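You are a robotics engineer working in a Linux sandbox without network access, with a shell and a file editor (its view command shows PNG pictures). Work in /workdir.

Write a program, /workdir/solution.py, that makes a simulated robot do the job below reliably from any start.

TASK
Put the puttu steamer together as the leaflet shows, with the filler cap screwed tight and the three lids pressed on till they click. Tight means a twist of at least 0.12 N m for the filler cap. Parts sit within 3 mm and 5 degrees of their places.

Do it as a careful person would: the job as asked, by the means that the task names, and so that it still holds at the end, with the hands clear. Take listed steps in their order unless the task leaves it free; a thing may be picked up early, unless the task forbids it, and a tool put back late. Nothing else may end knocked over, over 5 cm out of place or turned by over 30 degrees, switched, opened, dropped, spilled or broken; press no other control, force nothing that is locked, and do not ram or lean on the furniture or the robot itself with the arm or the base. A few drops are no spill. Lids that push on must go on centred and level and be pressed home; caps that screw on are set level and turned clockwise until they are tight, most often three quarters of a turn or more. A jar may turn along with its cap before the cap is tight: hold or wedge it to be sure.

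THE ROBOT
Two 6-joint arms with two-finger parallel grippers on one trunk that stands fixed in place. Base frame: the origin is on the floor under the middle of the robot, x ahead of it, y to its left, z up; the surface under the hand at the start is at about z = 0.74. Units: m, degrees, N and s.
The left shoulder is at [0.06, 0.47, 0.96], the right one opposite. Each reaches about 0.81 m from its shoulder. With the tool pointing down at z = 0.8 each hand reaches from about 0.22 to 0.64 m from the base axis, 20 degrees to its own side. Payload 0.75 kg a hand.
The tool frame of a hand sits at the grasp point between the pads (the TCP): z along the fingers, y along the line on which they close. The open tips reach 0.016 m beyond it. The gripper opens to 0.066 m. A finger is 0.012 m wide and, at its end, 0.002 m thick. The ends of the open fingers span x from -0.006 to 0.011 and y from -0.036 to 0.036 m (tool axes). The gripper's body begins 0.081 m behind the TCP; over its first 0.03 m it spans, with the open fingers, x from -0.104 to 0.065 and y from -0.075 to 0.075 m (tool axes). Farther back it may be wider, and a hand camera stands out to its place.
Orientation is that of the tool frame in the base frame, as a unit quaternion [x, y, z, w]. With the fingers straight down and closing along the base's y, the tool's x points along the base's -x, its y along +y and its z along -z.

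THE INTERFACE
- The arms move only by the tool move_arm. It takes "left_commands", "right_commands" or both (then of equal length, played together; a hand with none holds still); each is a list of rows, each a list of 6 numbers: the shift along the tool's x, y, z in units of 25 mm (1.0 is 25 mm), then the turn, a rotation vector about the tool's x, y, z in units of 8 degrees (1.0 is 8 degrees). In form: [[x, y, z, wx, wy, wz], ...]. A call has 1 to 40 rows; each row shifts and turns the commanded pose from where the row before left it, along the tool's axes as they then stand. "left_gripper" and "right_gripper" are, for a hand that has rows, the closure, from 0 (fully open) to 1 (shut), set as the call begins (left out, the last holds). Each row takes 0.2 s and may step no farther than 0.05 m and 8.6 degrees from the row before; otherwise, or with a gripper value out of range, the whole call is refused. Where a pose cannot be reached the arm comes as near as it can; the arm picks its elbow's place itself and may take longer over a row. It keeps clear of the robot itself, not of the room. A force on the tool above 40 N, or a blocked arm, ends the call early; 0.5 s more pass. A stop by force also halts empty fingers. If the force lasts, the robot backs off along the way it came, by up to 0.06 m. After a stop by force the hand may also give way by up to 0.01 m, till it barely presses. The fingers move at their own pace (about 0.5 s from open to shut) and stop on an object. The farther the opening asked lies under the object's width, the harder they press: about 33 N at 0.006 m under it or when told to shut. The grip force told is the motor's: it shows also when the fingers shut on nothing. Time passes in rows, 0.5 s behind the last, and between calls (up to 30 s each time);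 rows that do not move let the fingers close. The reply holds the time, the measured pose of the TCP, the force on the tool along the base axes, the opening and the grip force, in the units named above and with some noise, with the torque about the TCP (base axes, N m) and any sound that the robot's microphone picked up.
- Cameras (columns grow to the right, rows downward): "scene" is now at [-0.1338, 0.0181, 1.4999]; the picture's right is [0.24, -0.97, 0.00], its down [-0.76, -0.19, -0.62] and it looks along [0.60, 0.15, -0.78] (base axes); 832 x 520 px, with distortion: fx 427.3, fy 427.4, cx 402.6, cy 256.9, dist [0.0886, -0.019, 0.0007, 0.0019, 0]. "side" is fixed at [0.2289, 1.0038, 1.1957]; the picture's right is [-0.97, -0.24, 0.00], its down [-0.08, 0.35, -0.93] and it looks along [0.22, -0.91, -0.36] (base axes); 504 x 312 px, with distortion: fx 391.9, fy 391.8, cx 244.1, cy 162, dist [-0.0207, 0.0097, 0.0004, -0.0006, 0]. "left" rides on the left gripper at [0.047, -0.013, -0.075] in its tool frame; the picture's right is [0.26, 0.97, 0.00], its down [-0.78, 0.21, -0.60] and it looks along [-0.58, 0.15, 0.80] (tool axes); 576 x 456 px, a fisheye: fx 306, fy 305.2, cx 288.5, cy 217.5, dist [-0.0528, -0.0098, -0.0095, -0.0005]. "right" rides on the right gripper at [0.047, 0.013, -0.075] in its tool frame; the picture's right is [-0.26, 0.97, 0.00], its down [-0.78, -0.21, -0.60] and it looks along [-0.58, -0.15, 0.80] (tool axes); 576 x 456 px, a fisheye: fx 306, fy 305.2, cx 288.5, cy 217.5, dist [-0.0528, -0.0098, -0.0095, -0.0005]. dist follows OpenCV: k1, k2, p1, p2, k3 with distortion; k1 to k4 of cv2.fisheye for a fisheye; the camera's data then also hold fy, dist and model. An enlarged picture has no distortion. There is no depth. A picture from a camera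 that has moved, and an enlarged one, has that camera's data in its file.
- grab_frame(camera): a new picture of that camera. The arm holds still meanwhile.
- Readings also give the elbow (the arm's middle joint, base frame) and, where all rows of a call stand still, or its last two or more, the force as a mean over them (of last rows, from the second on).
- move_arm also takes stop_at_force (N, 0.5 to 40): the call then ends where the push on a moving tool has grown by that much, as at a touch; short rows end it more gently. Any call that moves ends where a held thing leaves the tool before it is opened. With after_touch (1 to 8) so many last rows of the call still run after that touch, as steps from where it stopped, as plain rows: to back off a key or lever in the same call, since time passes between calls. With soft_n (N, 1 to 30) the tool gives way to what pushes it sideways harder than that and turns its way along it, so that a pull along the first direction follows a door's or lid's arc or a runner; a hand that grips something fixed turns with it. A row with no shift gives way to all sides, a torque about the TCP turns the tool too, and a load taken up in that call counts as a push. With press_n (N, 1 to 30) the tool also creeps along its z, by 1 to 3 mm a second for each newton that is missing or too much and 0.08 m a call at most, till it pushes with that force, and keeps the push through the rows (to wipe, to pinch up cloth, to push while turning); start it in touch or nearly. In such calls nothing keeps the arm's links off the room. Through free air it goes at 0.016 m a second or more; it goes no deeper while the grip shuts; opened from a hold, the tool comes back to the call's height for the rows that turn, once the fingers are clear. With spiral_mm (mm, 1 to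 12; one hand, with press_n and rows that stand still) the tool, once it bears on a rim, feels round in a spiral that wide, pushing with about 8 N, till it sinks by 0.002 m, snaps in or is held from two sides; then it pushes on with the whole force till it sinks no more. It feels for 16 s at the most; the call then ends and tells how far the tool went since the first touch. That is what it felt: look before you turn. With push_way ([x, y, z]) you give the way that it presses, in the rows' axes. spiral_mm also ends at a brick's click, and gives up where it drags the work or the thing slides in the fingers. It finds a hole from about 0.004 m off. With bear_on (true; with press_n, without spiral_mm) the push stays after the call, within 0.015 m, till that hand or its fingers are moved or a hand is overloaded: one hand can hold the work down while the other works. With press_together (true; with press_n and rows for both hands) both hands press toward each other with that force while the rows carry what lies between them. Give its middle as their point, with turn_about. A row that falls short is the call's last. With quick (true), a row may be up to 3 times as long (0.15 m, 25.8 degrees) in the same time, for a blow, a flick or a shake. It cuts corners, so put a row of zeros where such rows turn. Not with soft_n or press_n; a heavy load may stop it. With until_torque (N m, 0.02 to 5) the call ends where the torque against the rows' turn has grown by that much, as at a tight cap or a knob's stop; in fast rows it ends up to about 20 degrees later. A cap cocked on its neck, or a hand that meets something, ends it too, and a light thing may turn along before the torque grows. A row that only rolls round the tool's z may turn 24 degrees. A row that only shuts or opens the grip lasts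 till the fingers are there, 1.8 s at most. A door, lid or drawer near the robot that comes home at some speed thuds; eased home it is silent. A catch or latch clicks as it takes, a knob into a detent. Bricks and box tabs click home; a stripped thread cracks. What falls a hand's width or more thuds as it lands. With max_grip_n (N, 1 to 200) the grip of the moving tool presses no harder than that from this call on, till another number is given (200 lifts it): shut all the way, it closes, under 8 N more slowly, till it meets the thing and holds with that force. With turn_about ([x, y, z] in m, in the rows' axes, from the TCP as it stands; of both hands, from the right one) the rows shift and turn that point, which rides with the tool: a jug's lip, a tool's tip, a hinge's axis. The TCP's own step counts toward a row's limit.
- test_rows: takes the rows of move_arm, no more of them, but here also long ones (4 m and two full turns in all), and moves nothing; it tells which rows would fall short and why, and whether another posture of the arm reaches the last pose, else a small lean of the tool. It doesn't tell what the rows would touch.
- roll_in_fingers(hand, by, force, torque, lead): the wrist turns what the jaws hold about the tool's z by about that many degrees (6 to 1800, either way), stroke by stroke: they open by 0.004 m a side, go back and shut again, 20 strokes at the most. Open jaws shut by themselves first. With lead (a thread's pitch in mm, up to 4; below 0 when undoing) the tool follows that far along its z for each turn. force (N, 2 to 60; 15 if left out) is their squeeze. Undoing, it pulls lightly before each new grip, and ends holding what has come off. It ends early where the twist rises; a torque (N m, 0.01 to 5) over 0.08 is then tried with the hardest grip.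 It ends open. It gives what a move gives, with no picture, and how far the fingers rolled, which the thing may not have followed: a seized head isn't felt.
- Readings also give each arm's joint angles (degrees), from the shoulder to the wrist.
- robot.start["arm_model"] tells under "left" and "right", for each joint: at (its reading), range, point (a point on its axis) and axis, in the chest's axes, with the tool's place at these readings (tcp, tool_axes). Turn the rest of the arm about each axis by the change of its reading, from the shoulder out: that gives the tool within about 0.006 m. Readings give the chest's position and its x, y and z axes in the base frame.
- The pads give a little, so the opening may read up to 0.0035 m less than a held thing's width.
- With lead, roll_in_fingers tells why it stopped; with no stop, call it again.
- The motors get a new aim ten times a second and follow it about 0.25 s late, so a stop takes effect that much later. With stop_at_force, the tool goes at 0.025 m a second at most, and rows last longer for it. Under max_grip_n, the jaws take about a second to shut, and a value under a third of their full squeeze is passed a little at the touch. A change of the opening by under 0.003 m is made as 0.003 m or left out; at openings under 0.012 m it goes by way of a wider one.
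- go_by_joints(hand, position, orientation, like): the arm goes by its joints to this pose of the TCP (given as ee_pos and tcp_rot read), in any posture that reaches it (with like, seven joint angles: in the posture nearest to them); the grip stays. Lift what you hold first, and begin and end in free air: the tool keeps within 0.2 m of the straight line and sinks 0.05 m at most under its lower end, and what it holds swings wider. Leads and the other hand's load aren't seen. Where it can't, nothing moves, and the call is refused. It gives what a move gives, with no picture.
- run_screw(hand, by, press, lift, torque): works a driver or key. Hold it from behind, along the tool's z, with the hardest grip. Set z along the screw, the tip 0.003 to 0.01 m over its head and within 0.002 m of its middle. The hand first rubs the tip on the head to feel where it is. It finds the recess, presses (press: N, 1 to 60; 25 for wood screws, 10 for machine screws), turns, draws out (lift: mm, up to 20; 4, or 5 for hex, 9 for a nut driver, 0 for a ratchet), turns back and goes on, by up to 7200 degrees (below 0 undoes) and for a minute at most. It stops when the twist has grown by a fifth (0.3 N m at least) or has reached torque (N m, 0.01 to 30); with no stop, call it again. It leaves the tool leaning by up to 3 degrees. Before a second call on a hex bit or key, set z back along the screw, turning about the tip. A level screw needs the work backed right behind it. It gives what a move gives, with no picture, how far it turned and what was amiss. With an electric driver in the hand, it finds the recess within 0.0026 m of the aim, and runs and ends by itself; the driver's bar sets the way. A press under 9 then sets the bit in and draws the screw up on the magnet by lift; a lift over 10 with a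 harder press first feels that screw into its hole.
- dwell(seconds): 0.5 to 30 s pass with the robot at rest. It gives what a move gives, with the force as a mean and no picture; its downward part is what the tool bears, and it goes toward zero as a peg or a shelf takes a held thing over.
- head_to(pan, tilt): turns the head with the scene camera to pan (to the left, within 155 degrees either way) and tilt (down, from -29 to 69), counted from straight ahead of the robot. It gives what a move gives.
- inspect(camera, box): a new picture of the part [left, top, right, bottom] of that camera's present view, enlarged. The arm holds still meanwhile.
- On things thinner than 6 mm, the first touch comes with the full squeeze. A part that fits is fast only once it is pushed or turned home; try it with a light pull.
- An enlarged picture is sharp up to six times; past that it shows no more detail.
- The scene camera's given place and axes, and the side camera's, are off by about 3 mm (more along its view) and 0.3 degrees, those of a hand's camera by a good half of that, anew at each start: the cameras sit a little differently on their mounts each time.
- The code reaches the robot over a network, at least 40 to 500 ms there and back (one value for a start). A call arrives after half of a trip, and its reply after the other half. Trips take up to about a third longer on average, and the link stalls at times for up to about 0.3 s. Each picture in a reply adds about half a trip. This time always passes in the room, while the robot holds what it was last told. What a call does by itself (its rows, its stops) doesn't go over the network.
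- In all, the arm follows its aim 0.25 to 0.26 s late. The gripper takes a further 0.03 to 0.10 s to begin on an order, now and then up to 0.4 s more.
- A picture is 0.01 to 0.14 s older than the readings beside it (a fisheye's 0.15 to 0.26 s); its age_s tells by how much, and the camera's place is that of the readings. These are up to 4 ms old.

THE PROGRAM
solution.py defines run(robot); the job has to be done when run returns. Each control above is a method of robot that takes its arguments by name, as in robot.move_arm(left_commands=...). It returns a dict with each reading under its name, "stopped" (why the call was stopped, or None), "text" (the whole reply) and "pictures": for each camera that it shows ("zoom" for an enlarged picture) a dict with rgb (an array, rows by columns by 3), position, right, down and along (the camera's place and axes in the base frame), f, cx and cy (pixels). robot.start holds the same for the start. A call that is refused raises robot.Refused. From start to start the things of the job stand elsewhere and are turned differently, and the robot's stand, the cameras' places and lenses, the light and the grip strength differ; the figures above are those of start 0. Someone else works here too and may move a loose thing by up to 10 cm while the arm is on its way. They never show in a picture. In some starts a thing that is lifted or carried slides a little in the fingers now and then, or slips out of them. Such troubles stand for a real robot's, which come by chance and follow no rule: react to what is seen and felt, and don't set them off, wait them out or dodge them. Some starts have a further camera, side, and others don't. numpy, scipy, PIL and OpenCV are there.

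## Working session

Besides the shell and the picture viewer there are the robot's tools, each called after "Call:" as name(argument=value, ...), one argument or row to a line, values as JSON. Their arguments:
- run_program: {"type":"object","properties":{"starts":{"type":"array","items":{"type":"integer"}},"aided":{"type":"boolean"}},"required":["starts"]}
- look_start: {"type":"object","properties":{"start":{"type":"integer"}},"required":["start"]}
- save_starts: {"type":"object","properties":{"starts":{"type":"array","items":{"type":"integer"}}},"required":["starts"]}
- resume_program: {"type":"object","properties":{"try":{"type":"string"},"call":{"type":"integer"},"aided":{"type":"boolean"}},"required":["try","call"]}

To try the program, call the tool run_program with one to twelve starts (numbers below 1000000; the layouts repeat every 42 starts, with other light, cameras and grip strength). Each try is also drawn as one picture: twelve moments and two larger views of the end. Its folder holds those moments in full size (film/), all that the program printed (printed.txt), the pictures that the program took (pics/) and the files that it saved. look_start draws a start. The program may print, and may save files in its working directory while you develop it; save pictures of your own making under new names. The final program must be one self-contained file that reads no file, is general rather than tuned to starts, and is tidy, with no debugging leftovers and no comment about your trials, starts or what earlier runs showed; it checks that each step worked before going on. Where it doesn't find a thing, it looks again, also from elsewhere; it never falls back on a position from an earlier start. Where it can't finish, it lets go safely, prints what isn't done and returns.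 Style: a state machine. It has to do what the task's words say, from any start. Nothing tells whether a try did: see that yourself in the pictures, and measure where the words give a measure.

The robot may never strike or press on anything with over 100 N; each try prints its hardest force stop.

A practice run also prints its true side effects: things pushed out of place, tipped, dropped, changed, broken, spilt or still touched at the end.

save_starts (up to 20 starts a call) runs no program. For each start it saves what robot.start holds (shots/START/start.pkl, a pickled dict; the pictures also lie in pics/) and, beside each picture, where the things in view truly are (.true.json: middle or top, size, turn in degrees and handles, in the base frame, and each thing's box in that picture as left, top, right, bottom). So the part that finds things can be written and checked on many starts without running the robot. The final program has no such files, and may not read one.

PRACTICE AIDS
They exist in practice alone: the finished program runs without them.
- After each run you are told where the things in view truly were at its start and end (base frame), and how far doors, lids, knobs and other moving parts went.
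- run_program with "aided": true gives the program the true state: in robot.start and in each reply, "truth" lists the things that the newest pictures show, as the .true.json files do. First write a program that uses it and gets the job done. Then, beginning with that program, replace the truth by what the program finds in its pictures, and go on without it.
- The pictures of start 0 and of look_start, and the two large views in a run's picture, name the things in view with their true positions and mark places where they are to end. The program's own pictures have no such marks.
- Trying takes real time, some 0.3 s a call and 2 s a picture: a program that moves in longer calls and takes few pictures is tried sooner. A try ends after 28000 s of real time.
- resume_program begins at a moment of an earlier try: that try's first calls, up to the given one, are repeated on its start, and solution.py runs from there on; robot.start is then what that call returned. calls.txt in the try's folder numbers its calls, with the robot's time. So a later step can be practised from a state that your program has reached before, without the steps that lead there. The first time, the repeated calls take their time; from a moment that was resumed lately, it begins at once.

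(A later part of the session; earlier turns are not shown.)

```bash
cd /workdir; cat src/50_scene.py src/60_plan.py
```

```text
# ---------------------------------------------------------------- finding the parts and keeping track of them

WORK_AREA = (0.18, 0.74), (-0.45, 0.69)
BOARD_HEIGHT = 0.75
STANDING = spread((2.5, 2.5, 0.4), (0.15, 0.15, 1.0))


class Scene:
    """The arms, the cameras and the parts that have been found."""

    def __init__(self, robot):
        self.robot, self.belief = robot, Belief()
        self.left, self.right = self.arms = [Arm(robot, self.belief, name) for name in ("left", "right")]
        self.head, self.board = Frame(self.belief), Frame(self.belief)
        self.board.put(None, pose(UP * BOARD_HEIGHT), spread((0, 0, 5), 0))
        self.parts, self.doubted = [], set()
        self.missing = [Part(self.belief, kind) for kind, count in COUNT.items() for _ in range(count)]
        self.overview = None

    def all(self, kind):
        return [part for part in self.parts if part.kind == kind]

    # -- pictures

    def aim_head(self):
        way = np.r_[np.mean(WORK_AREA, 1), BOARD_HEIGHT] - self.robot.start["pictures"]["scene"]["position"]
        self.robot.head_to(pan=float(np.degrees(np.arctan2(way[1], way[0]))),
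                           tilt=float(np.degrees(np.arctan2(-way[2], norm(way[:2])))))
        self.robot.dwell(seconds=0.5)
        pic = self.robot.grab_frame(camera="scene")["pictures"]["scene"]
        self.head.put(None, camera_pose(pic), spread(3, 0.3))
        self.overview = View(pic, self.head)

    def zoom(self, points):
        """An enlarged picture from the head that takes in these points, without what the arms hide."""
        uv, size = self.overview.project(points), self.overview.size
        half = np.minimum(max((np.ptp(uv, axis=0) / size).max(), 1 / 6), 1) * size / 2
        middle = np.clip((uv.min(0) + uv.max(0)) / 2, half, size - half)
        box = np.r_[middle - half, middle + half].round().astype(int).tolist()
        view = View(self.robot.inspect(camera="scene", box=box)["pictures"]["zoom"], self.head)
        for arm in self.arms:
            places = arm.chain(arm.q + arm.play(arm.q))[0]
            for piece in finger_pieces(arm.gap) + [box_points(box) for box in BODY]:
                view.cover(apply(arm.T, piece.reshape(-1, 3)), 3)
            for link in (places[1:3], places[2:4]):
                view.cover(padded(link, 0.045), 3)
        return view

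    def zoom_on(self, parts, margin=0.015):
        return self.zoom(padded(np.vstack([part.skin for part in parts]), margin))

    def hand_view(self, arm):
        view = View(self.robot.grab_frame(camera=arm.name)["pictures"][arm.name], arm.camera)
        for piece in finger_pieces(arm.gap):
            view.cover(apply(arm.T, piece.reshape(-1, 3)), 4)
        return view

    # -- the search

    def stand(self, part, pos, cov=STANDING, yaw=0.0):
        part.put(self.board, pose(np.r_[pos[:2], self.board.pos[2]], spin(2, yaw)), cov)

    def spots(self, view, part, area):
        """The places in an area where the view has most edges like those of the part standing there."""
        cell, grid = 0.05, np.linspace(-0.025, 0.025, 21)
        twists = np.zeros((6, grid.size ** 2))
        twists[:2] = np.reshape(np.meshgrid(grid, grid), (2, -1))
        found = []
        for x, y in itertools.product(*(np.arange(low + cell / 2, high + cell / 2, cell) for low, high in area)):
            self.stand(part, (x, y))
            points, ways, weights = part.outline(self.head.pos, 14 if part.kind in ("pot", "plate") else 6)
            keep = ~part.hides(points, self.head.pos)
            if part.kind == "plate":
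                keep &= abs(norm((points - part.pos)[:, :2]) - 0.05) > 0.03
            trace = Trace(view, part, points[keep], ways[keep], weights[keep])
            scores = trace.scores(twists, 2) / trace.weights.sum()
            found.append((scores.max(), np.array([x, y]) + twists[:2, scores.argmax()]))
        return sorted(found, key=lambda spot: -spot[0])

    def fit_standing(self, view, part, place):
        """Fit a part that stands near this place; the pose and the share of its edges that were found."""
        results = []
        for yaw in np.radians(np.arange(0, 120, 15) if part.kind == "plate" else [0]):
            self.stand(part, place, spread((2.5, 2.5, 3), (0.15, 0.15, 6 * (part.kind == "plate"))), yaw)
            fit = Fit([view], [part], self.near(part)).search(3, 300).refine((2.0, 1.3, 1.0))
            results.append((self.evidence(fit), part.T))
            fit.undo()
        return max(results, key=lambda result: result[0])

    @staticmethod
    def evidence(fit):
        """The share of a single part's edges that were found, less if most of it is out of sight."""
        (view,), (part,), (match, count) = fit.views, fit.parts, fit.match()
        eye = view.camera.pos
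        points = part.outline(eye, 4 * norm(part.at(20) - eye) / view.f[0] / MM)[0]
        return match * min(1.0, 0.5 + 0.7 * count / (~part.hides(points, eye)).sum()) * (count > 25)

    def near(self, part):
        return [other for other in self.parts if other is not part and norm(other.middle - part.middle) < 0.3]

    def overlaps(self, part):
        core = (part.skin + part.middle) / 2
        return any(other.distance(part.skin).min() < -0.004 or norm(other.middle - core).min() < 0.6 * RADIUS[other.kind] * MM
                   for other in self.near(part))

    def confirm(self, part, T, view, least):
        """Count a part that may stand at T as found if it does; without a view, a close look is taken."""
        part.put(self.board, T, spread((3, 3, 5), (0.3, 0.3, 2 * (part.kind == "plate"))))
        if self.overlaps(part):
            return False
        view = view or self.zoom_on([part])
        fit = Fit([view], [part], self.near(part)).search().refine()
        found, evidence = part.T, self.evidence(fit)
        sunk = part.kind == "tube" and part.pos[2] < self.board.pos[2] - 0.006
        fit.undo()
        note("confirm", part.kind, found[:3, 3], (evidence, fit.match()[1]))
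        if evidence < least:
            return False
        if not sunk:
            ray = found[:3, 3] - self.head.pos
            level = found[:3, 3] + ray * (self.board.pos[2] - found[2, 3]) / ray[2]
            self.stand(part, level, yaw=np.arctan2(found[1, 0], found[0, 0]))
        else:
            part.put(self.board, found, spread(4, 0.3))
        Fit([view], [part], self.near(part)).search().refine().accept()
        self.missing.remove(part)
        self.parts.append(part)
        return True

    def tiles(self):
        """Pictures from the head that cover the work area, each with its piece of that."""
        cuts = [np.linspace(low, high, 1 + int(np.ceil((high - low) / most))) for (low, high), most in zip(WORK_AREA, (0.3, 0.4))]
        areas = [(across, along) for across in zip(cuts[0], cuts[0][1:]) for along in zip(cuts[1], cuts[1][1:])]
        return [(self.zoom(padded(np.array(list(itertools.product(*area, (0.75, 0.87)))), 0.06)), area) for area in areas]

    def find(self, tiles, least=0.8):
        """Search the pictures for the missing parts, standing upright."""
        for kind in COUNT:
            wanted = [part for part in self.missing if part.kind == kind]
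            if not wanted:
                continue
            spots = sorted((spot + (view,) for view, area in tiles for spot in self.spots(view, wanted[0], area)),
                           key=lambda spot: -spot[0])
            places, fits = [], []
            for score, place, view in spots:
                self.stand(wanted[0], place)
                if score > 0.45 and len(places) < len(wanted) + 4 and all(norm(place - other) > 0.012 for other in places) \
                        and not self.overlaps(wanted[0]):
                    places.append(place)
                    fits.append(self.fit_standing(view, wanted[0], place) + (view,))
                    if sum(fit[0] > 0.9 for fit in fits) == len(wanted):
                        break
            for match, T, view in sorted(fits, key=lambda fit: -fit[0]):
                plain = match > 0.92 and kind not in ("pot", "plate", "tube")
                if wanted and match > least and self.confirm(wanted[0], T, view if plain else None, least - 0.1):
                    wanted.pop(0)

    # -- keeping track

    def lose(self, part):
        for rider in [other for other in self.parts if part in other.stack]:
            self.parts.remove(rider)
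            self.missing.append(rider)

    def look(self, focus, arm=None, head=True):
        """Correct the belief from fresh pictures; tells whether the parts in focus were about where they should be."""
        return self.explain(([self.hand_view(arm)] if arm else []) + ([self.zoom_on(focus)] if head and focus else []), focus)

    def explain(self, views, focus):
        """Fit the parts to the views, allowing those in focus more and more freedom till they match."""
        for part in self.parts:
            part.loosen(spread(0.04, 0.01))
        cov, fits = self.belief.cov.copy(), []
        for freedom in (0, 1, 3):
            for part in {bearer for part in focus for bearer in part.stack}:
                part.loosen(freedom ** 2 * part.slack)
            fit = Fit(views, self.parts).search(8, 2000 * (1 + freedom)).refine()
            each = [fit.match(part, view) for part in focus + [None] for view in views]
            seen = all(match > 0.55 or count < 40 for match, count in map(fit.match, focus)) \
                and all(match > 0.55 and count > 15 for match, count in map(fit.match, focus[:1] + [None]))
            note("look", fit, focus, seen, freedom)
            fit.undo()
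            self.belief.cov[:] = cov
            if seen:
                fits.append((fit.merit() - 5 * freedom, fit))
                if all(match > 0.75 - 10 / max(count, 1) for match, count in each):
                    break
        if fits:
            fit = max(fits, key=lambda pair: pair[0])[1]
            fit.accept()
            self.doubted |= {part for part in self.parts if fit.match(part)[0] < 0.3 and fit.match(part)[1] > 60}
        return bool(fits)

    def review(self):
        """With the arms aside: give up the parts that are gone from their places, and search for all that are missing."""
        tiles = self.tiles()
        fit = Fit([view for view, _ in tiles], self.parts).refine()
        fit.undo()
        for part in list(self.parts):
            match, count = fit.match(part)
            if part in self.parts and (match < 0.6 and count > 30 or part in self.doubted) and not self.look([part]):
                note("lost", part.kind, part.pos, match, count)
                self.lose(part)
        self.doubted = set()
        self.find(tiles)


# ---------------------------------------------------------------- planning grips and ways

# How each part is held: that point along the finger lies at that height on the part, with the tips no lower than
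# floor (mm); the opening before and the force; the leans of the tool to choose from, best first (degrees; below 0
# the camera is on the upper side, from where it sees down through the part).
Grip = namedtuple("Grip", "pad height floor width opening force leans")
GRIPS = {
    "plate": Grip(4, 27, 13, 18, 34, 40, (0, 10, -10, 20, -20)),
    "cap": Grip(8, 9.5, 2, 25.8, 42, 30, (0, -15, 15, 30, -30)),
    "ring": Grip(14, 4, 1.2, 5.7, 22, 15, (0, -10, 10, -20, 20, 30)),
    "tube": Grip(0, 135, 100, 50, 66, 25, (-30, -38, -22, -46, 20, 30, 40, 50)),
    "sleeve": Grip(2, 37, 15, 59.6, 66, 15, (-30, -22, -38, -46, 20, 30, 40, 50)),
    "sieve": Grip(5, 118, 100, 10.8, 32, 25, (-30, -38, -46, -54, 30, 40, 50, 60)),
    "lid": Grip(8, 21, 11.5, 15.8, 34, 40, (-20, -30, 10, 20, 30, -40, 40, 50)),
}
HOVER = 0.03
Seat = namedtuple("Seat", "holder offset stroke spare within yaws")
Way = namedtuple("Way", "cost lean yaw q short")
ANY_YAW = np.radians(np.arange(0, 360, 10))


def hold_for(kind, lean):
    """The part's pose in the tool's frame when it is held with that lean."""
    grip, lean = GRIPS[kind], np.radians(lean)
    height = max(grip.height, grip.floor + (16 - grip.pad) * np.cos(lean) + 6 * abs(np.sin(lean)))
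    aside = {"cap": (0, 0), "ring": (2, -25.1)}.get(kind, (2, 0))  # the cap on the wrist's axis, the soft ring by its wall
    return pose(np.r_[aside, grip.pad] * MM) @ inverse(pose(UP * height * MM, spin(1, np.pi - lean)))


def strain(q):
    """A cost for postures near a limit or a singularity; infinite for those that won't do."""
    degrees = np.degrees(q)
    cost = (np.maximum(40 - degrees[..., 2], 0) / 15) ** 2 + (np.maximum(30 - degrees[..., 4], 0) / 12) ** 2 \
        + (degrees[..., 3] / 40) ** 2 + abs(degrees[..., 5]) / 2000 + (np.maximum(abs(degrees[..., 5]) - 160, 0) / 12) ** 2
    return np.where(within_range(q, 5) & (degrees[..., 2] > 15) & (degrees[..., 4] > 10), cost, np.inf)


class Planner:
    def __init__(self, scene):
        self.scene, self.failed = scene, []

    def distance(self, points, parts, most=0.03):
        """For each set of points, how near it comes to the parts."""
        least = np.full(len(points), most)
        low, high = points.min((0, 1)), points.max((0, 1))
        for part in parts:
            middle, reach = part.middle, part.extent + most
            if norm(middle - np.clip(middle, low, high)) < reach:
                close = ((points - middle) ** 2).sum(-1) < reach ** 2
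                if close.any():
                    np.minimum.at(least, np.nonzero(close)[0], part.distance(points[close]))
        return least

    def clearance(self, arm, q, gap, held=None, hold=None, met=()):
        """At each posture, how near the arm and what it holds come to other things, and the hand to what is to be met."""
        tools = arm.tool(q)
        places = arm.chain(q + arm.play(q))[0]
        forearm = places[:, 3, None] + np.linspace(0, 1, 12)[:, None] * (places[:, 2] - places[:, 3])[:, None]
        hand = apply(tools, np.vstack([finger_points(gap), BODY_POINTS]))
        load = [apply(tools @ hold, SKIN[held.kind])] if held else []
        parts = [part for part in self.scene.parts if part is not held]
        others, touched = [part for part in parts if part not in met], [part for part in parts if part in met]
        ground = min([self.scene.board.pos[2]] + [part.skin[:, 2].min() for part in touched])
        wide = [self.distance(points, others) for points in [hand] + load] + [self.distance(forearm, parts, 0.08) - 0.045]
        if not met:
            wide += [points[..., 2].min(1) - ground for points in [hand] + load]
        return np.min(wide, 0), np.minimum(self.distance(hand, touched), hand[..., 2].min(1) - ground + 0.002)

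    def ways(self, arm, target, hold, yaws, heights, check, lean=None, tries=7):
        """The best few ways to have a part, held so, at the target and at the heights above it."""
        tools = target @ pose(rot=spin(2, yaws)) @ inverse(hold)
        q = arm.solve(shifted(tools[:, None], heights[:, None] * UP))
        costs = strain(q).max(1) + np.where(abs(np.diff(q, axis=1)).max((1, 2)) < 1, 0, np.inf)
        for failed in self.failed:
            costs += 1.5 * (abs(q[:, -1] - failed).max(1) < 0.25)
        found, order = [], np.argsort(costs)
        for k in np.r_[order[::3], order[1::3], order[2::3]] if lean == 0 or lean is None else order:
            if np.isfinite(costs[k]) and sum(way.cost < costs[k] + 1 for way in found) < tries:
                cost, short = check(q[k])
                if np.isfinite(cost):
                    found.append(Way(costs[k] + cost, lean, yaws[k], q[k], short))
        return sorted(found, key=lambda way: way.cost)

    def ways_to_take(self, arm, part, lean):
        def check(q):
            wide, close = self.clearance(arm, q, GRIPS[part.kind].opening * MM, met=part.stack)
            return (crowding(wide.min()) if wide.min() > 0.004 and close.min() > 0 else np.inf), 0.0

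        return self.ways(arm, part.T, hold_for(part.kind, lean), ANY_YAW, np.array([0, 0.5, 1.2]) * HOVER, check, lean)

    def ways_to_seat(self, arm, part, hold, seat, lean=None):
        heights = np.r_[np.arange(0, seat.stroke, 0.006 if seat.spare else 0.012), seat.stroke + np.array([0, 0.6]) * HOVER]
        if part.kind == "ring" and seat.spare:
            heights = heights[-2:]
        met = [seat.holder] + [other for other in self.scene.parts if rides_with(other, seat) or other in getattr(seat.holder, "stack", ())]

        def check(q):
            wide, close = self.clearance(arm, q, min(OPEN, (GRIPS[part.kind].width + 6) * MM), part, hold, met)
            stop = np.nonzero((wide < 0.004) | (close < {"sieve": 0.0025, "ring": -0.002}.get(part.kind, 0.0005)))[0].max(initial=-1) + 1
            if stop == len(heights) or heights[stop] > seat.spare:
                return np.inf, 0.0
            return crowding(wide[stop:]).mean() + (heights[stop] - heights[0]) / 0.012, heights[stop]

        return self.ways(arm, seat_pose(seat), hold, seat.yaws, heights, check, lean)

    def transfer(self, arm, part, seat):
        """The best pair of ways to take the part and to seat it, with their cost; None if there is none."""
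        best = None
        for rank, lean in enumerate(GRIPS[part.kind].leans):
            if best and best[0] < 0.5 * rank + 1:
                break
            takes = self.ways_to_take(arm, part, lean)
            seats = takes and self.ways_to_seat(arm, part, hold_for(part.kind, lean), seat._replace(yaws=ANY_YAW), lean)
            for take, put in itertools.product(takes, seats):
                askew = abs(wrapped(put.yaw - take.yaw - seat.yaws)).min()
                cost = 0.5 * rank + take.cost + put.cost + ((take.q[0, 5] - put.q[0, 5]) / 2) ** 2 + (askew / 0.15) ** 2
                if not best or cost < best[0]:
                    best = cost, take, put
        return best

    def route(self, arm, goal):
        """Postures that lead from the present one to the goal, well clear of everything."""
        hold = arm.load and inverse(arm.T) @ arm.load.T
        ends = np.array([arm.q, goal])
        rooms, tips = self.clearance(arm, ends, arm.gap, arm.load, hold)[0], arm.tool(ends)[:, :3, 3]

        def free(q):
            tools = arm.tool(q)
            allowed = np.minimum((rooms - 0.003 + 0.06 * norm(tools[:, None, :3, 3] - tips)).min(1), 0.018)
            upright = not arm.load or (tools @ hold)[:, 2, 2] > min(0.8, arm.load.axis[2] - 0.05)
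            return upright & (self.clearance(arm, q, arm.gap, arm.load, hold)[0] >= allowed)

        def detours(q, rises):
            T, inward = arm.tool(q), -heading(q[0])
            found = arm.solve(shifted(T, np.array([up * UP + back * inward for up in rises for back in (0, 0.05, 0.11, 0.19)])))
            return found[np.isfinite(strain(found)) & (abs(found - q).max(1) < 1.8)]

        nodes = np.vstack([detours(q, (0.005, 0.04, 0.09, 0.15, 0.23)) for q in ends] + [detours(ends.mean(0), (0.08, 0.16, 0.24))])
        nodes = np.vstack([ends, nodes[free(nodes)]]) if len(nodes) else ends
        lengths = norm((nodes[:, None] - nodes) * (0.55, 0.55, 0.4, 0.15, 0.25, 0.1))
        costs, checked = lengths + 0.06, set()
        while True:
            before = dijkstra(costs, indices=1, return_predecessors=True)[1]
            if before[0] < 0:
                raise Trouble(f"no free way for the {arm.name} arm")
            route = [0]
            while route[-1] != 1:
                route.append(before[route[-1]])
            for i, j in set(zip(route, route[1:])) - checked:
                if not free(np.linspace(nodes[i], nodes[j], 2 + int(lengths[i, j] / 0.015))).all():
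                    costs[i, j] = costs[j, i] = np.inf
                    break
                checked.add((i, j))
            else:
                return nodes[route[1:]]


def crowding(room):
    return (np.maximum(0.02 - room, 0) / 0.008) ** 2


def seat_pose(seat):
    return seat.holder.T @ pose(np.asarray(seat.offset) * MM)


def rides_with(part, seat):
    """Whether a part is already on the axis of a seat."""
    return norm((part.pos - seat_pose(seat)[:3, 3])[:2]) < 0.01
```

```bash
cd /workdir; cat src/70_job.py; cat dev/build.py dev/b.sh dev/tail.py dev/l.sh dev/off.py tmp/x.py
```

```text
# ---------------------------------------------------------------- the job

LEAFLET = [("plate", 0), ("cap", 0)] + [(kind, n) for kind in ("ring", "tube", "sleeve", "sieve", "lid") for n in range(3)]

# Where each kind sits: on what, how high on it, how high above that it first meets something, from how high above
# it the hand may let it slide the rest of the way, and how closely it has to be aimed (mm).
SEATS = {
    "plate": ("pot", 78, 7, 0, 1.1),
    "cap": ("plate", 36.5, 8, 0, 0.7),
    "ring": ("plate", 10, 20.4, 21, 0.6),
    "tube": ("plate", 17, 13.4, 0, 1.5),
    "sleeve": ("tube", 45, 105, 60, 0.35),
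    "sieve": ("tube", 13.4, 136.6, 45, 1.0),
    "lid": ("tube", 143, 7, 0, 0.45),
}
EASY_REACH = 0.565  # from the shoulder to the pot, for the cap to be turned with the fingers straight down
TIGHT = 0.24  # N m as read: 0.12, the wrist's friction and a margin
PATIENCE = 4  # troubles with one step


def tool_pose(arm, way, reach, height, lean=0.0, roll=0.0):
    """A tool pose by direction, distance from the shoulder, height, lean and roll, as for the left arm (degrees)."""
    way, lean, roll = np.radians([way * arm.side, lean, roll * arm.side])
    return pose(np.r_[arm.shoulder[:2], height] + reach * heading(way), spin(2, way) @ spin(1, np.pi - lean) @ spin(2, roll))


class Job:
    """A state machine: each state does one thing, checks it and returns the next state."""

    def __init__(self, robot):
        self.robot, self.scene = robot, Scene(robot)
        self.planner = Planner(self.scene)
        self.fitted, self.troubles = {}, Counter()
        self.arm = self.step = self.part = self.seat = self.way = self.spots = self.nozzles = None
        self.strokes = 0

    def run(self, state=None):
        state = state or self.survey
        while state:
            note("state", self, state)
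            try:
                state = state()
            except (Trouble, self.robot.Refused) as trouble:
                print(f"{state.__name__}: {trouble}")
                note("TROUBLE", trouble)
                self.troubles[self.step] += 1
                self.planner.failed += [self.way.q[-1]] if self.way else []
                state = self.recover if self.troubles[self.step] <= PATIENCE else None

    @property
    def todo(self):
        return [step for step in LEAFLET if self.fitted.get(step) not in self.scene.parts]

    # -- moves

    def travel(self, arm, goal):
        if not arm.sure:
            arm.take_over()
        arm.parked = False
        arm.follow(self.planner.route(arm, goal), 0.18 if arm.load else 0.28)

    def park(self, arm):
        if not arm.parked:
            self.travel(arm, arm.solve(tool_pose(arm, 25, 0.27, 1.07, 0, 60)))
            arm.parked = True

    def rise(self, height, speed=0.07):
        self.arm.follow(self.arm.lines(shifted(self.arm.T, height * UP)), speed)

    def lower_to(self, height, speed=0.02):
        """Lower the held part along the axis of its seat; tells by how much it fell short."""
        self.arm.follow(self.arm.lines(self.tool_over_seat(height)), speed, free=False)
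        note("lower", height / MM, self.offset / MM, self.arm.force)
        return self.offset[2] - height

    def close_on(self, tool):
        """Shut the fingers on the part with the tool at that pose."""
        arm, part, grip = self.arm, self.part, GRIPS[self.part.kind]
        arm.settle(np.zeros(3), tool[:3, 3], 0.0011 if part.kind in ("cap", "ring", "lid") else 0.0016)
        arm.shut(grip.force)
        note("grasp", part.kind, arm.gap, twist_between(tool, arm.T))
        if not self.gripping():
            raise Trouble(f"the fingers closed to {arm.gap / MM:.0f} mm on the {part.kind}")
        astray = apply(inverse(arm.T), part.at(grip.height))[1] - hold_for(part.kind, 0)[1, 3]
        part.put(arm, shifted(part.T, -astray * arm.T[:3, 1]), spread(1.5, 1.5))
        arm.load = part

    def let_go(self, T):
        """Open the fingers; the part then lies at about T."""
        arm, part, holder = self.arm, self.part, self.seat.holder
        if part.kind in ("cap", "lid", "ring"):
            arm.relax()
        arm.open_to(min(OPEN, (GRIPS[part.kind].width + 10) * MM))
        arm.load = None
        part.put(holder, T, spread(1.5, (1.2, 1.2, 3)) if self.mounting else STANDING)
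        self.jostle()

    def jostle(self):
        """What bears the part may have been pushed a little."""
        for bearer in self.seat.holder.stack if self.mounting else ():
            bearer.loosen(spread((0.7, 0.7, 0.05), (0.1, 0.1, 0.7)))

    # -- measures

    @property
    def mounting(self):
        return self.seat.holder is not self.scene.board

    @property
    def hold(self):
        return inverse(self.arm.T) @ self.part.T

    @property
    def offset(self):
        return apply(inverse(seat_pose(self.seat)), self.part.pos)

    def gripping(self):
        width = GRIPS[self.part.kind].width
        return max(width - 5, 0.4 * width) < self.arm.gap / MM < width + 2.5

    def look(self, head=True):
        return self.scene.look([self.part] + [self.seat.holder] * self.mounting, self.arm, head)

    def tool_over_seat(self, height):
        """The tool's pose with the held part that high above its seat."""
        return shifted(seat_pose(self.seat) @ pose(rot=spin(2, self.way.yaw)), height * UP) @ inverse(self.hold)

    def seat_for(self, kind, n):
        holder, height, *lengths = SEATS[kind]
        holder = self.scene.all("pot")[0] if holder == "pot" else self.fitted[holder, n * (holder == "tube")]
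        offset, yaws = height * UP, ANY_YAW
        inward = inverse(holder.T)[:3] @ np.r_[self.scene.left.shoulder, 1]
        if kind == "plate":
            yaws = np.arctan2(inward[1], inward[0]) + np.radians(np.add.outer([0, 120, 240], [-8, 0, 8]).ravel())
        elif kind in ("ring", "tube"):
            self.nozzles = self.nozzles or sorted(NOZZLES, key=lambda nozzle: nozzle @ inward)
            offset = offset + self.nozzles[n]
        return Seat(holder, offset, *np.multiply(lengths, MM), yaws)

    def pot_too_far(self):
        return norm((self.scene.all("pot")[0].pos - self.scene.left.shoulder)[:2]) - EASY_REACH

    # -- states

    def survey(self):
        """Put the arms aside, find the parts, and learn from them where the hands truly are."""
        scene = self.scene
        for arm in scene.arms:
            self.park(arm)
        scene.aim_head()
        scene.find(scene.tiles())
        if not scene.all("pot"):
            raise Trouble("the pot is not to be seen")
        standing = np.array([part.pos[:2] for part in scene.parts if abs(part.pos[2] - scene.board.pos[2]) < 0.003])
        self.spots = cv2.convexHull(standing.astype(np.float32))
        for arm, way in ((scene.right, -42), (scene.left, -25)):
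            for turned, reach, height, lean, roll in ((0, 0.42, 1.02, 0, 0), (-12, 0.52, 1.0, 28, 150), (8, 0.4, 0.98, 0, 80)):
                self.travel(arm, arm.solve(tool_pose(arm, way + turned, reach, height, lean, roll)))
                scene.look([], arm)
            if arm is scene.right:
                self.park(arm)
        return self.choose

    def review(self):
        """Put the arms aside and take stock."""
        for arm in self.scene.arms:
            self.park(arm)
        self.scene.review()
        self.fitted = {step: part for step, part in self.fitted.items() if part in self.scene.parts}
        return self.choose

    def choose(self):
        """Take up the leaflet's next step: pick a part for it, and have it handed on if it is out of reach."""
        scene = self.scene
        if scene.doubted:
            return self.review
        if not self.todo:
            return self.finish
        kind, n = self.step = self.todo[0]
        if not scene.all("pot"):
            raise Trouble("the pot is not to be seen")
        seat = self.seat_for(kind, n)
        loose = sorted((part for part in scene.all(kind) if part not in self.fitted.values()),
                       key=lambda part: norm(part.pos - scene.left.shoulder))
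        loose = [part for part in loose if part.parent is not scene.board] or loose
        if not loose:
            raise Trouble(f"no {kind} is to be seen")
        plans = []
        for part in loose:
            plan = self.planner.transfer(scene.left, part, seat)
            if plan:
                plans.append((plan[0], scene.left, part, seat, plan[1]))
                if plan[1].cost < 1:
                    break
        if min([plan[4].cost for plan in plans], default=np.inf) > 2.5:
            for part in loose:
                relay = self.relay(part, seat)
                if relay:
                    plans.append(relay)
                    break
        if not plans:
            raise Trouble(f"no way to bring a {kind} to its place")
        note("plans", [(round(float(p[0]), 1), p[1].name, p[2].pos, p[4].lean) for p in plans])
        _, self.arm, self.part, self.seat, self.way = min(plans, key=lambda plan: plan[0])
        return self.approach

    def relay(self, part, seat):
        """A plan for the right arm to stand a part where the left arm can take it well."""
        scene, planner = self.scene, self.planner
        if norm((part.pos - scene.right.shoulder)[:2]) > norm((part.pos - scene.left.shoulder)[:2]) + 0.06:
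            return None
        grid = np.array([(x, y, scene.board.pos[2]) for x, y in itertools.product(*(np.arange(*ends, 0.015) for ends in WORK_AREA))
                         if cv2.pointPolygonTest(self.spots, (x, y), True) > 0.012])
        room = np.min([norm((grid - other.pos)[:, :2]) - RADIUS[other.kind] * MM for other in scene.parts if other is not part], 0)
        room -= RADIUS[part.kind] * MM
        costs = np.maximum(norm(grid - scene.left.shoulder) - 0.56, 0) + np.maximum(norm(grid - scene.right.shoulder) - 0.6, 0) \
            + 2 * np.maximum(0.05 - room, 0) + np.where(room > 0.012, 0, np.inf)
        was, tried, best = part.local, [], None
        for k in np.argsort(costs):
            if len(tried) >= (3 if best else 10) or not np.isfinite(costs[k]):
                break
            if all(norm(grid[k] - other) > 0.025 for other in tried):
                tried.append(grid[k])
                spot = Seat(scene.board, apply(inverse(scene.board.T), grid[k]) / MM, 0.003, 0, 0.005, ANY_YAW)
                first = planner.transfer(scene.right, part, spot)
                part.local = pose(spot.offset * MM)
                second = first and planner.transfer(scene.left, part, seat)
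                part.local = was
                if second and (not best or second[0] + 0.3 * first[0] + 2 < best[0]):
                    best = second[0] + 0.3 * first[0] + 2, scene.right, part, spot, first[1]
        return best

    def approach(self):
        """Bring the open hand over the part and see exactly where that is."""
        arm, part = self.arm, self.part
        for other in self.scene.arms:
            if other is not arm:
                self.park(other)
        arm.set_opening(GRIPS[part.kind].opening * MM)
        self.travel(arm, self.way.q[-1])
        part.loosen(spread((1, 1, 0.1), 0.05))
        if not self.scene.look([part], arm, head=False):
            self.scene.doubted.add(part)
            raise Trouble(f"the {part.kind} is not where it was")
        if self.scene.doubted and self.troubles[self.step] < 2:
            raise Trouble("something has been moved")
        return self.grasp

    def grasp(self):
        arm, part = self.arm, self.part
        tool = part.T @ pose(rot=spin(2, self.way.yaw)) @ inverse(hold_for(part.kind, self.way.lean))
        arm.follow(arm.lines(shifted(tool, HOVER * UP), shifted(tool, 0.0005 * UP)), 0.04)
        if norm(arm.pos - tool[:3, 3]) > 0.007:
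            raise Trouble(f"the fingers don't get round the {part.kind}")
        self.close_on(tool)
        self.rise(HOVER, 0.05)
        return self.carry

    def carry(self):
        arm = self.arm
        ways = self.planner.ways_to_seat(arm, self.part, self.hold, self.seat)
        if not ways:
            raise Trouble(f"no way to seat the {self.part.kind}")
        roll = -2.4 if self.part.kind == "cap" else arm.q[5]
        self.way = min(ways, key=lambda way: way.cost + ((way.q[0, 5] - roll) / 2) ** 2)
        note("way", self.way.cost, np.degrees(self.way.q[0]), self.way.short)
        self.travel(arm, self.way.q[-1])
        return self.align

    def align(self):
        """See how the part lies in the hand and against its seat, and bring it just over that."""
        arm, part, seat = self.arm, self.part, self.seat
        part.loosen(spread(1.0, 1.0))
        for _ in range(1 + (seat.within < 0.8 * MM)):
            before = self.offset
            if not self.gripping() or not self.look():
                raise Trouble(f"the {part.kind} is not seen in the hand")
            note("seen", before / MM, self.offset / MM, angle_between(part.axis, UP))
            poised = arm.tool(arm.solve(self.tool_over_seat(seat.stroke)) - np.eye(6)[1] * 0.005 / self.reach)
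            if norm(poised[:3, 3] - arm.pos) > 0.003:
                arm.follow(arm.lines(poised), 0.03)
            part.loosen(spread(0.3, 0.3))
        foot = self.hold[:3, 3]
        arm.settle(foot, apply(poised, foot), seat.within)
        return self.enter if self.mounting else self.lower

    @property
    def reach(self):
        return norm((self.part.pos - self.arm.shoulder)[:2])

    def enter(self):
        """Let the part down past the first rim that it has to clear."""
        arm, part, seat = self.arm, self.part, self.seat
        if part.kind == "ring":  # the finger inside it can't pass the nozzle, so it has to slide down by itself
            arm.dip((self.offset[2] - seat.stroke + 0.002) / self.reach)
            note("enter", seat.stroke / MM, self.offset / MM, arm.force)
            return self.release
        for depth in (self.offset[2] - seat.stroke + 0.005, 0.003):
            if self.offset[2] > seat.stroke - 0.0022:
                arm.dip(depth / self.reach)
                note("enter", seat.stroke / MM, self.offset / MM, arm.force)
        self.jostle()
        if part.kind == "cap":
            return self.start_thread
        if self.offset[2] > seat.stroke - 0.002:
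            raise Trouble(f"the {part.kind} doesn't go in")
        return self.press if part.kind == "lid" else self.lower

    def lower(self):
        end = self.way.short or -0.002
        while self.offset[2] > end + 0.03:
            if self.lower_to(self.offset[2] - 0.022, 0.03) > 0.008:
                raise Trouble(f"the {self.part.kind} sticks")
        if self.lower_to(end) > 0.008:
            raise Trouble(f"the {self.part.kind} doesn't go down")
        return self.draw_near if self.part.kind == "plate" and self.mounting and self.pot_too_far() > 0.006 else self.release

    def draw_near(self):
        """Pull the pot closer, by the plate that now sits in it."""
        arm, pot, far = self.arm, self.seat.holder, self.pot_too_far()
        others = [part for part in self.scene.parts if part not in (pot, self.part)]
        ways = spin(2, np.radians([0, 15, -15, 30, -30, 45, -45])) @ unit((arm.shoulder - pot.pos) * (1, 1, 0))
        ways *= max(min(far, 0.04), far - 0.012)
        room = np.minimum(self.planner.distance(pot.skin + ways[:, None], others), 0.012)
        before = self.part.pos
        arm.follow(arm.lines(shifted(self.tool_over_seat(-0.002), ways[room.argmax()])), 0.02, free=False)
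        pot.put(pot.parent, shifted(pot.T, (self.part.pos - before) * (1, 1, 0)), STANDING)
        return self.release

    def start_thread(self):
        """Give the cap a first small turn and see that it has come down on the thread."""
        arm = self.arm
        self.strokes, upright = 0, angle_between(arm.T[:3, 2], -UP) < 4
        arm.send([arm.pressing(arm.q, 3)] * 3)
        if upright and self.offset[2] > 0.006:
            arm.roll_to(min(np.degrees(arm.aim[5]) + 60, 165), 10)
        if self.offset[2] > 0.006:
            arm.pause(2)
            self.part.loosen(spread(1, 1))
            if not self.look() or self.offset[2] > 0.0068:
                raise Trouble("the cap doesn't take the thread")
        return self.screw if upright else self.regrip

    def screw(self):
        """Turn the cap as far as the wrist goes or till it resists, and then feel whether it is tight."""
        arm = self.arm
        self.strokes += 1
        if self.strokes > 8:
            raise Trouble("the cap doesn't get tight")
        arm.send([arm.pressing(arm.q, 3)] * 3)
        stopped = arm.roll_to(140, 10, until_torque=0.08)["stopped"]
        note("stroke", stopped, np.degrees(arm.q[5]), self.offset / MM, arm.torque, arm.force)
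        if not self.gripping():
            raise Trouble("the cap has left the fingers")
        if stopped or arm.torque[2] > 0.12:
            arm.send([arm.aim + arm.pressing(arm.q, 19) - arm.pressing(arm.q, 3)] * 4)
            felt = []
            while np.degrees(arm.aim[5]) < 168 and len(felt) < 8:
                arm.roll_to(np.degrees(arm.aim[5]) + 4, 4)
                felt.append(arm.torque[2])
                note("tighten", np.degrees(arm.q[5]), self.offset / MM, arm.torque, arm.force)
                if len(felt) > 1 and min(felt[-2:]) > TIGHT:
                    self.seat.holder.loosen(spread((1, 1, 0), (0, 0, 6)))
                    self.seat.holder.parent.loosen(spread((2, 2, 0), 0))
                    return self.release
        return self.regrip

    def regrip(self):
        """Let go of the cap, turn the wrist back and take it again."""
        arm, part, target = self.arm, self.part, seat_pose(self.seat)
        self.let_go(shifted(target, UP * np.clip(self.offset[2], 0, 0.005)))

        def upright(roll):
            return np.r_[arm.solve(pose(part.pos, target[:3, :3]) @ inverse(hold_for("cap", 0)))[:5], roll]

        if angle_between(arm.T[:3, 2], -UP) > 4:
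            arm.follow(arm.lines(arm.tool(upright(arm.q[5]))), 0.05)
        arm.roll_to(-165, 22)
        arm.pause(1)
        if not self.look(head=False):
            raise Trouble("the cap is not on the neck")
        note("regrip", self.offset / MM)
        goal = upright(arm.q[5])
        arm.follow([goal[None]], 0.02)
        self.close_on(arm.tool(goal))
        return self.screw

    def press(self):
        """Push the lid straight down, harder and harder, till it clicks."""
        arm = self.arm
        for force in (4, 8, 12, 16, 20, 25, 30, 35):
            reply = arm.send([arm.pressing(arm.solve(self.tool_over_seat(self.offset[2])), force)] * 4)
            note("press", force, self.offset / MM, arm.force, [k for k in reply if k[:4] not in ("left", "righ")], reply["text"][-150:])
            if "click" in reply["text"]:
                return self.release
        raise Trouble("the lid doesn't click")

    def release(self):
        part, seat = self.part, self.seat
        target, back = seat_pose(seat), seat.stroke + 0.6 * HOVER - self.offset[2]
        self.let_go(pose(target[:3, 3], swing(part.axis, target[:3, 2]) @ part.T[:3, :3]))
        self.rise(max(back, HOVER))
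        return self.check if self.mounting else self.choose

    def check(self):
        """See that the part sits in its place."""
        part, seat = self.part, self.seat
        if not self.look():
            self.scene.doubted.add(part)
            raise Trouble(f"the {part.kind} is not seen in its place")
        offset, tilt = self.offset / MM, angle_between(part.axis, seat.holder.axis)
        note("CHECK", part.kind, offset, tilt)
        if norm(offset) > 3 or tilt > 4:
            raise Trouble(f"the {part.kind} is {norm(offset):.1f} mm and {tilt:.1f} degrees off its place")
        self.fitted[self.step] = part
        return self.choose

    def recover(self):
        """After any trouble: back off, and go on with what is still in the hand or else take stock."""
        arm, part = self.arm, self.part
        if arm and arm.load:
            arm.pause(3)
            near = norm(self.offset[:2]) < 0.02
            if self.gripping() and near and part.kind == "cap" and self.mounting and self.offset[2] < 0.0068:
                return self.regrip
            if self.gripping():
                self.rise(max(0.01, near * (self.seat.stroke + 0.6 * HOVER - self.offset[2])))
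                return self.carry
            self.scene.lose(part)
            arm.load = None
        if arm and not arm.parked:
            arm.open_to(GRIPS[part.kind].opening * MM)
            self.rise(HOVER)
        return self.review

    def finish(self):
        for arm in self.scene.arms:
            self.park(arm)





def run(robot):
    Job(robot).run()
import sys,glob
src=''.join(open(f).read() for f in sorted(glob.glob('/workdir/src/*.py'))).rstrip()+'\n'
for f in sys.argv[1:]: src+='\n\n'+open(f).read()
open('/workdir/solution.py','w').write(src)
compile(src,'s','exec'); print(len(src.splitlines()),'lines')
#!/bin/bash
# usage: b.sh 'RESUME=...' ['SKIP=...'] [extra files]
cd /workdir; printf 'RESUME=None; SKIP=()\n%s\n' "$1" > tmp/opt.py; shift; python3 dev/build.py dev/tail.py "$@" tmp/opt.py
import pickle, time, os
np.set_printoptions(precision=2, suppress=True, linewidth=200)
class Proxy:
    def __init__(s, robot, n=0): s.r, s.n, s.start, s.Refused, s.t = robot, n, robot.start, robot.Refused, 0
    def __getattr__(s, name):
        if name.startswith('__'): raise AttributeError(name)
        def f(**k):
            s.n += 1; r = getattr(s.r, name)(**k); s.t = r.get('t', s.t); s.last = r
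            if r.get('truth'): s.truth = r['truth']
            for line in r['text'].splitlines():
                if any(w in line.lower() for w in ('sound', 'hear', 'click', 'thud', 'crack')): note('HEARD', line)
            if r.get('stopped'): note('STOPPED', r['stopped'])
            return r
        return f
class P(pickle.Pickler):
    def persistent_id(s, o): return 'robot' if isinstance(o, Proxy) else ('c', o.__name__) if isinstance(o, type) and globals().get(o.__name__) is o and o.__module__ == Job.__module__ else None
class U(pickle.Unpickler):
    def persistent_load(s, i): return ROBOT if i == 'robot' else globals()[i[1]]
def overlay(view, fit):
    im = view.rgb[..., ::-1].copy(); im[view.free == 0] = im[view.free == 0] * 0.7 + np.array([40, 0, 0])
    for trace, hit in fit.hits:
        if trace.view is view:
            for (u, v), h in zip(np.round(trace.uv).astype(int), hit): im[v, u] = (0, 255, 0) if h else (0, 0, 255)
    return im
def note(tag, *a):
    log = open('log.txt', 'a'); head = f'{ROBOT.n:4d} {ROBOT.t:6.1f}'
    if tag == 'state':
        job, st = a; a = (st.__name__, job.todo[:1], job.arm and job.arm.name, f'cpu {time.process_time():.0f} wall {time.time() - T0:.0f}')
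        os.makedirs('st', exist_ok=True); ov = job.scene.overview
        if ov is not None: ov.rgb = ov.image = ov.smooth = ov.free = None
        with open(f'st/{ROBOT.n}.pkl', 'wb') as f: P(f).dump((job, st.__name__))
    if tag == 'look':
        fit, focus, good, lvl = a; os.makedirs('ov', exist_ok=True); out = []
        for k, v in enumerate(fit.views):
            cv2.imwrite(f'ov/{ROBOT.n:04d}_{k}{'abcd'[lvl]}.jpg', overlay(v, fit), [cv2.IMWRITE_JPEG_QUALITY, 93])
            out.append('%.2f/%d' % fit.match(None, v) + ''.join(' %s %.2f/%d' % ((p.kind,) + fit.match(p, v)) for p in focus))
        a = (good, lvl, ' | '.join(out), 'u %.1f' % norm(fit.u), 'low:' + ','.join('%s %.2f/%d' % ((p.kind,) + fit.match(p)) for p in fit.parts if fit.match(p)[0] < .6 and fit.match(p)[1] > 25))
    if tag == 'grasp': a = a[:2] + (a[2] * np.repeat([1000, 57.3], 3),)
    if tag == 'confirm': a = (a[0], a[1] * 1000, '%.2f/%d' % a[2])
    print(head, tag, *[round(x, 4) if isinstance(x, float) else x for x in a], file=log)
def run(robot):
    global ROBOT, T0
    T0 = time.time(); ROBOT = Proxy(robot)
    LEAFLET[:] = [s for s in LEAFLET if s[0] not in SKIP and s not in SKIP]
    if RESUME:
        ROBOT.n = RESUME[1]; job, name = U(open(f'/workdir/runs/{RESUME[0]}/st/{RESUME[1]}.pkl', 'rb')).load()
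        job.troubles.clear()
        job.run(getattr(job, RESUME[2] if len(RESUME) > 2 else name.lstrip("_")))
    else:
        job = Job(ROBOT)
        job.run()
    note('state', job, job.review)
    print('todo', job.todo[:1], len(job.todo), 'wall', round(time.time() - T0))
#!/bin/bash
# l.sh run [exclude-regex]
grep -v "confirm\|followed\|settle\|state .*\(carry\|align\|enter\|lower\|release\|check\|grasp\|approach\)${2:+\\|$2}" /workdir/runs/$1*/log.txt | cut -c1-${W:-170}
import sys,pickle,glob,os,time
sys.path.insert(0,'/workdir/dev')
from mont import mont
for f in sorted(glob.glob('/workdir/src/*.py')): exec(compile(open(f).read(),f,'exec'))
exec(open('/workdir/dev/tail.py').read())
class Dummy:
    n=0;t=0;Refused=RuntimeError
ROBOT=Dummy(); T0=time.time()
def note(tag,*a):
    if tag not in('state',): print(tag,*a)
def load(run,n):
    return U(open(glob.glob(f'/workdir/runs/{run}*/st/{n}.pkl')[0],'rb')).load()[0]
def replan(self):
    self.way = self.planner.transfer(self.arm, self.part, self.seat_for(*self.step))[1]; self.seat = self.seat_for(*self.step)
    return self.approach
Job.replan = replan
```

```bash
cd /workdir; cat runs/018_start0/log.txt | cut -c1-200; ls runs/018_start0/ov runs/018_start0/st runs/018_start0/pics
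```

```text
 111    0.0 state replan [('ring', 0)] left cpu 0 wall 0
 111    0.0 state approach [('ring', 0)] left cpu 0 wall 0
 112  252.0 followed 0.28 [-0.11 -0.14 -0.13 -0.14 -0.32  0.  ] [ 0.  1.  1. -1. -1.  1.] [ 0.    0.01  0.06  0.04  0.15 -0.02]
 113  252.0 look True 0 0.90/228 ring 0.92/198 u 1.6 low:
 113  252.0 state grasp [('ring', 0)] left cpu 1 wall 8
 114  256.0 followed 0.04 [-0.06 -0.06 -0.18 -0.17 -0.21  0.1 ] [ 0.  1.  1.  1. -1. -0.] [ 0.   -0.    0.06  0.04  0.09 -0.02]
 115  257.9 settle [ 2.15 -1.23  0.16] [-0.11  0.14 -0.35] [-0.24  0.61 -0.73] [-0.22  0.04 -0.11]
 116  259.8 settle [1.47 0.06 0.11] [ 0.12  0.08 -0.2 ] [ 0.25  0.61 -0.71] [-0.01  0.01 -0.04]
 117  262.4 grasp ring 0.0054 [-0.78 -0.2   0.1  -0.03  0.17 -0.35]
 118  265.1 followed 0.05 [ 0.04  0.15 -0.09  0.07 -0.12 -0.35] [ 0. -1. -1.  0.  1. -0.] [ 0.    0.03  0.06  0.04  0.06 -0.02]
 118  265.1 state carry [('ring', 0)] left cpu 1 wall 24
 118  265.1 way 1.086 [-42.21  58.69  39.42   3.53  81.27 151.03] 0.0204
 119  270.0 followed 0.18 [ 0.19  0.43 -0.02 -0.18 -0.12  0.06] [-1.  1. -1.  1.  1.  1.] [ 0.05  0.14  0.06  0.04  0.03 -0.  ]
 119  270.0 state align [('ring', 0)] left cpu 1 wall 32
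 121  270.0 look True 0 0.88/722 ring 0.83/163 plate 0.88/124 | 0.93/1045 ring 1.00/67 plate 0.93/760 u 3.6 low:
 121  270.0 seen [-0.67 -0.85 42.47] [ 0.64 -1.62 43.08] 1.5712
 122  274.9 followed 0.03 [ 0.16  0.1   0.24 -0.24 -0.34  0.25] [ 1.  1.  1. -1. -1.  1.] [ 0.09  0.14  0.12 -0.02 -0.05  0.06]
 124  274.9 look True 0 0.91/699 ring 0.86/164 plate 0.90/120 | 0.93/1016 ring 1.00/78 plate 0.92/710 u 1.7 low:
 124  274.9 seen [ 0.12 -1.07 27.7 ] [ 0.22 -1.21 27.75] 0.827
 125  278.8 settle [ 0.43  0.63 -2.35] [ 0.08  0.3  -0.09] [ 0.21  0.61 -0.34] [ 0.09 -0.05  0.28]
 126  280.8 settle [-0.64  0.77 -1.35] [0.02 0.03 0.21] [0.04 0.3  0.59] [-0.03 -0.02  0.28]
 127  282.7 settle [ 1.5  -0.2  -0.15] [ 0.09  0.21 -0.36] [ 0.22  0.61 -0.74] [ 0.09  0.02 -0.08]
 128  284.6 settle [ 0.72 -0.68 -0.34] [-0.    0.19 -0.29] [-0.01  0.61 -0.8 ] [ 0.04  0.02 -0.59]
 129  286.5 settle [-1.1   0.62 -3.16] [-0.03  0.22  0.2 ] [-0.06  0.61  0.58] [-0.02 -0.01  0.81]
 130  288.4 settle [ 0.96 -0.96  0.88] [-0.01  0.08 -0.33] [-0.02  0.61 -0.71] [ 0.01 -0.02 -0.03]
 130  288.4 state enter [('ring', 0)] left cpu 3 wall 70
 131  290.9 enter 20.4 [-1.31  1.53 20.37] [-7.7  6.9 -1.7]
 131  290.9 state release [('ring', 0)] left cpu 3 wall 73
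 134  296.0 followed 0.07 [ 0.02 -0.16 -0.43 -0.    0.53 -0.24] [ 0. -1. -1.  0.  1. -1.] [ 0.09  0.14  0.01 -0.02  0.08  0.06]
 134  296.0 state check [('ring', 0)] left cpu 3 wall 81
 136  296.0 look False 0 0.74/780 ring 0.43/171 plate 0.67/188 | 0.85/1247 ring 0.46/157 plate 0.91/833 u 7.0 low:ring 0.44/328
 136  296.0 look False 1 0.74/745 ring 0.32/157 plate 0.75/165 | 0.85/1261 ring 0.45/167 plate 0.91/833 u 7.0 low:ring 0.39/324
 136  296.0 look False 3 0.78/753 ring 0.48/150 plate 0.74/183 | 0.87/1224 ring 0.47/128 plate 0.91/831 u 6.7 low:ring 0.48/278
 136  296.0 TROUBLE the ring is not seen in its place
 136  296.0 state review [('ring', 0)] left cpu 7 wall 90
runs/018_start0/ov:
0113_0a.jpg
0121_0a.jpg
0121_1a.jpg
0124_0a.jpg
0124_1a.jpg
0136_0a.jpg
0136_0b.jpg
0136_0d.jpg
0136_1a.jpg
0136_1b.jpg
0136_1d.jpg

runs/018_start0/pics:
141_left.json
141_left.png
143_left.json
143_left.png
151_left.json
151_left.png
152_zoom.json
152_zoom.png
155_left.json
155_left.png
156_zoom.json
156_zoom.png
168_left.json
168_left.png
169_zoom.json
169_zoom.png

runs/018_start0/st:
111.pkl
113.pkl
118.pkl
119.pkl
130.pkl
131.pkl
134.pkl
136.pkl
```

```bash
cd /workdir; cat dev/mont.py; python3 - <<'E'
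import cv2,numpy as np
d='runs/018_start0/'
a=[cv2.imread(d+'pics/'+n) for n in ('155_left.png','156_zoom.png','168_left.png','169_zoom.png')]
a=[cv2.resize(x,(int(x.shape[1]*520/x.shape[0]),520)) for x in a]
cv2.imwrite('tmp/m.png',np.vstack([np.hstack(a[:2]),np.hstack(a[2:])]))
E
```

```text
import sys, cv2, numpy as np
def mont(files, cols, out, scale=1.0, labels=None):
    ims=[cv2.imread(f) if isinstance(f,str) else f for f in files]
    h=max(i.shape[0] for i in ims); w=max(i.shape[1] for i in ims)
    rows=(len(ims)+cols-1)//cols
    M=np.zeros((rows*h,cols*w,3),np.uint8)
    for k,i in enumerate(ims):
        r,c=divmod(k,cols); M[r*h:r*h+i.shape[0],c*w:c*w+i.shape[1]]=i
        if labels: cv2.putText(M,str(labels[k]),(c*w+5,r*h+22),0,0.7,(0,255,255),2)
    if scale!=1: M=cv2.resize(M,None,fx=scale,fy=scale,interpolation=cv2.INTER_AREA if scale<1 else cv2.INTER_CUBIC)
    cv2.imwrite(out,M)
if __name__=='__main__':
    fs=sys.argv[4:]
    mont(fs,int(sys.argv[2]),sys.argv[1],float(sys.argv[3]),[f.split('/')[-1][:-4] for f in fs])
```

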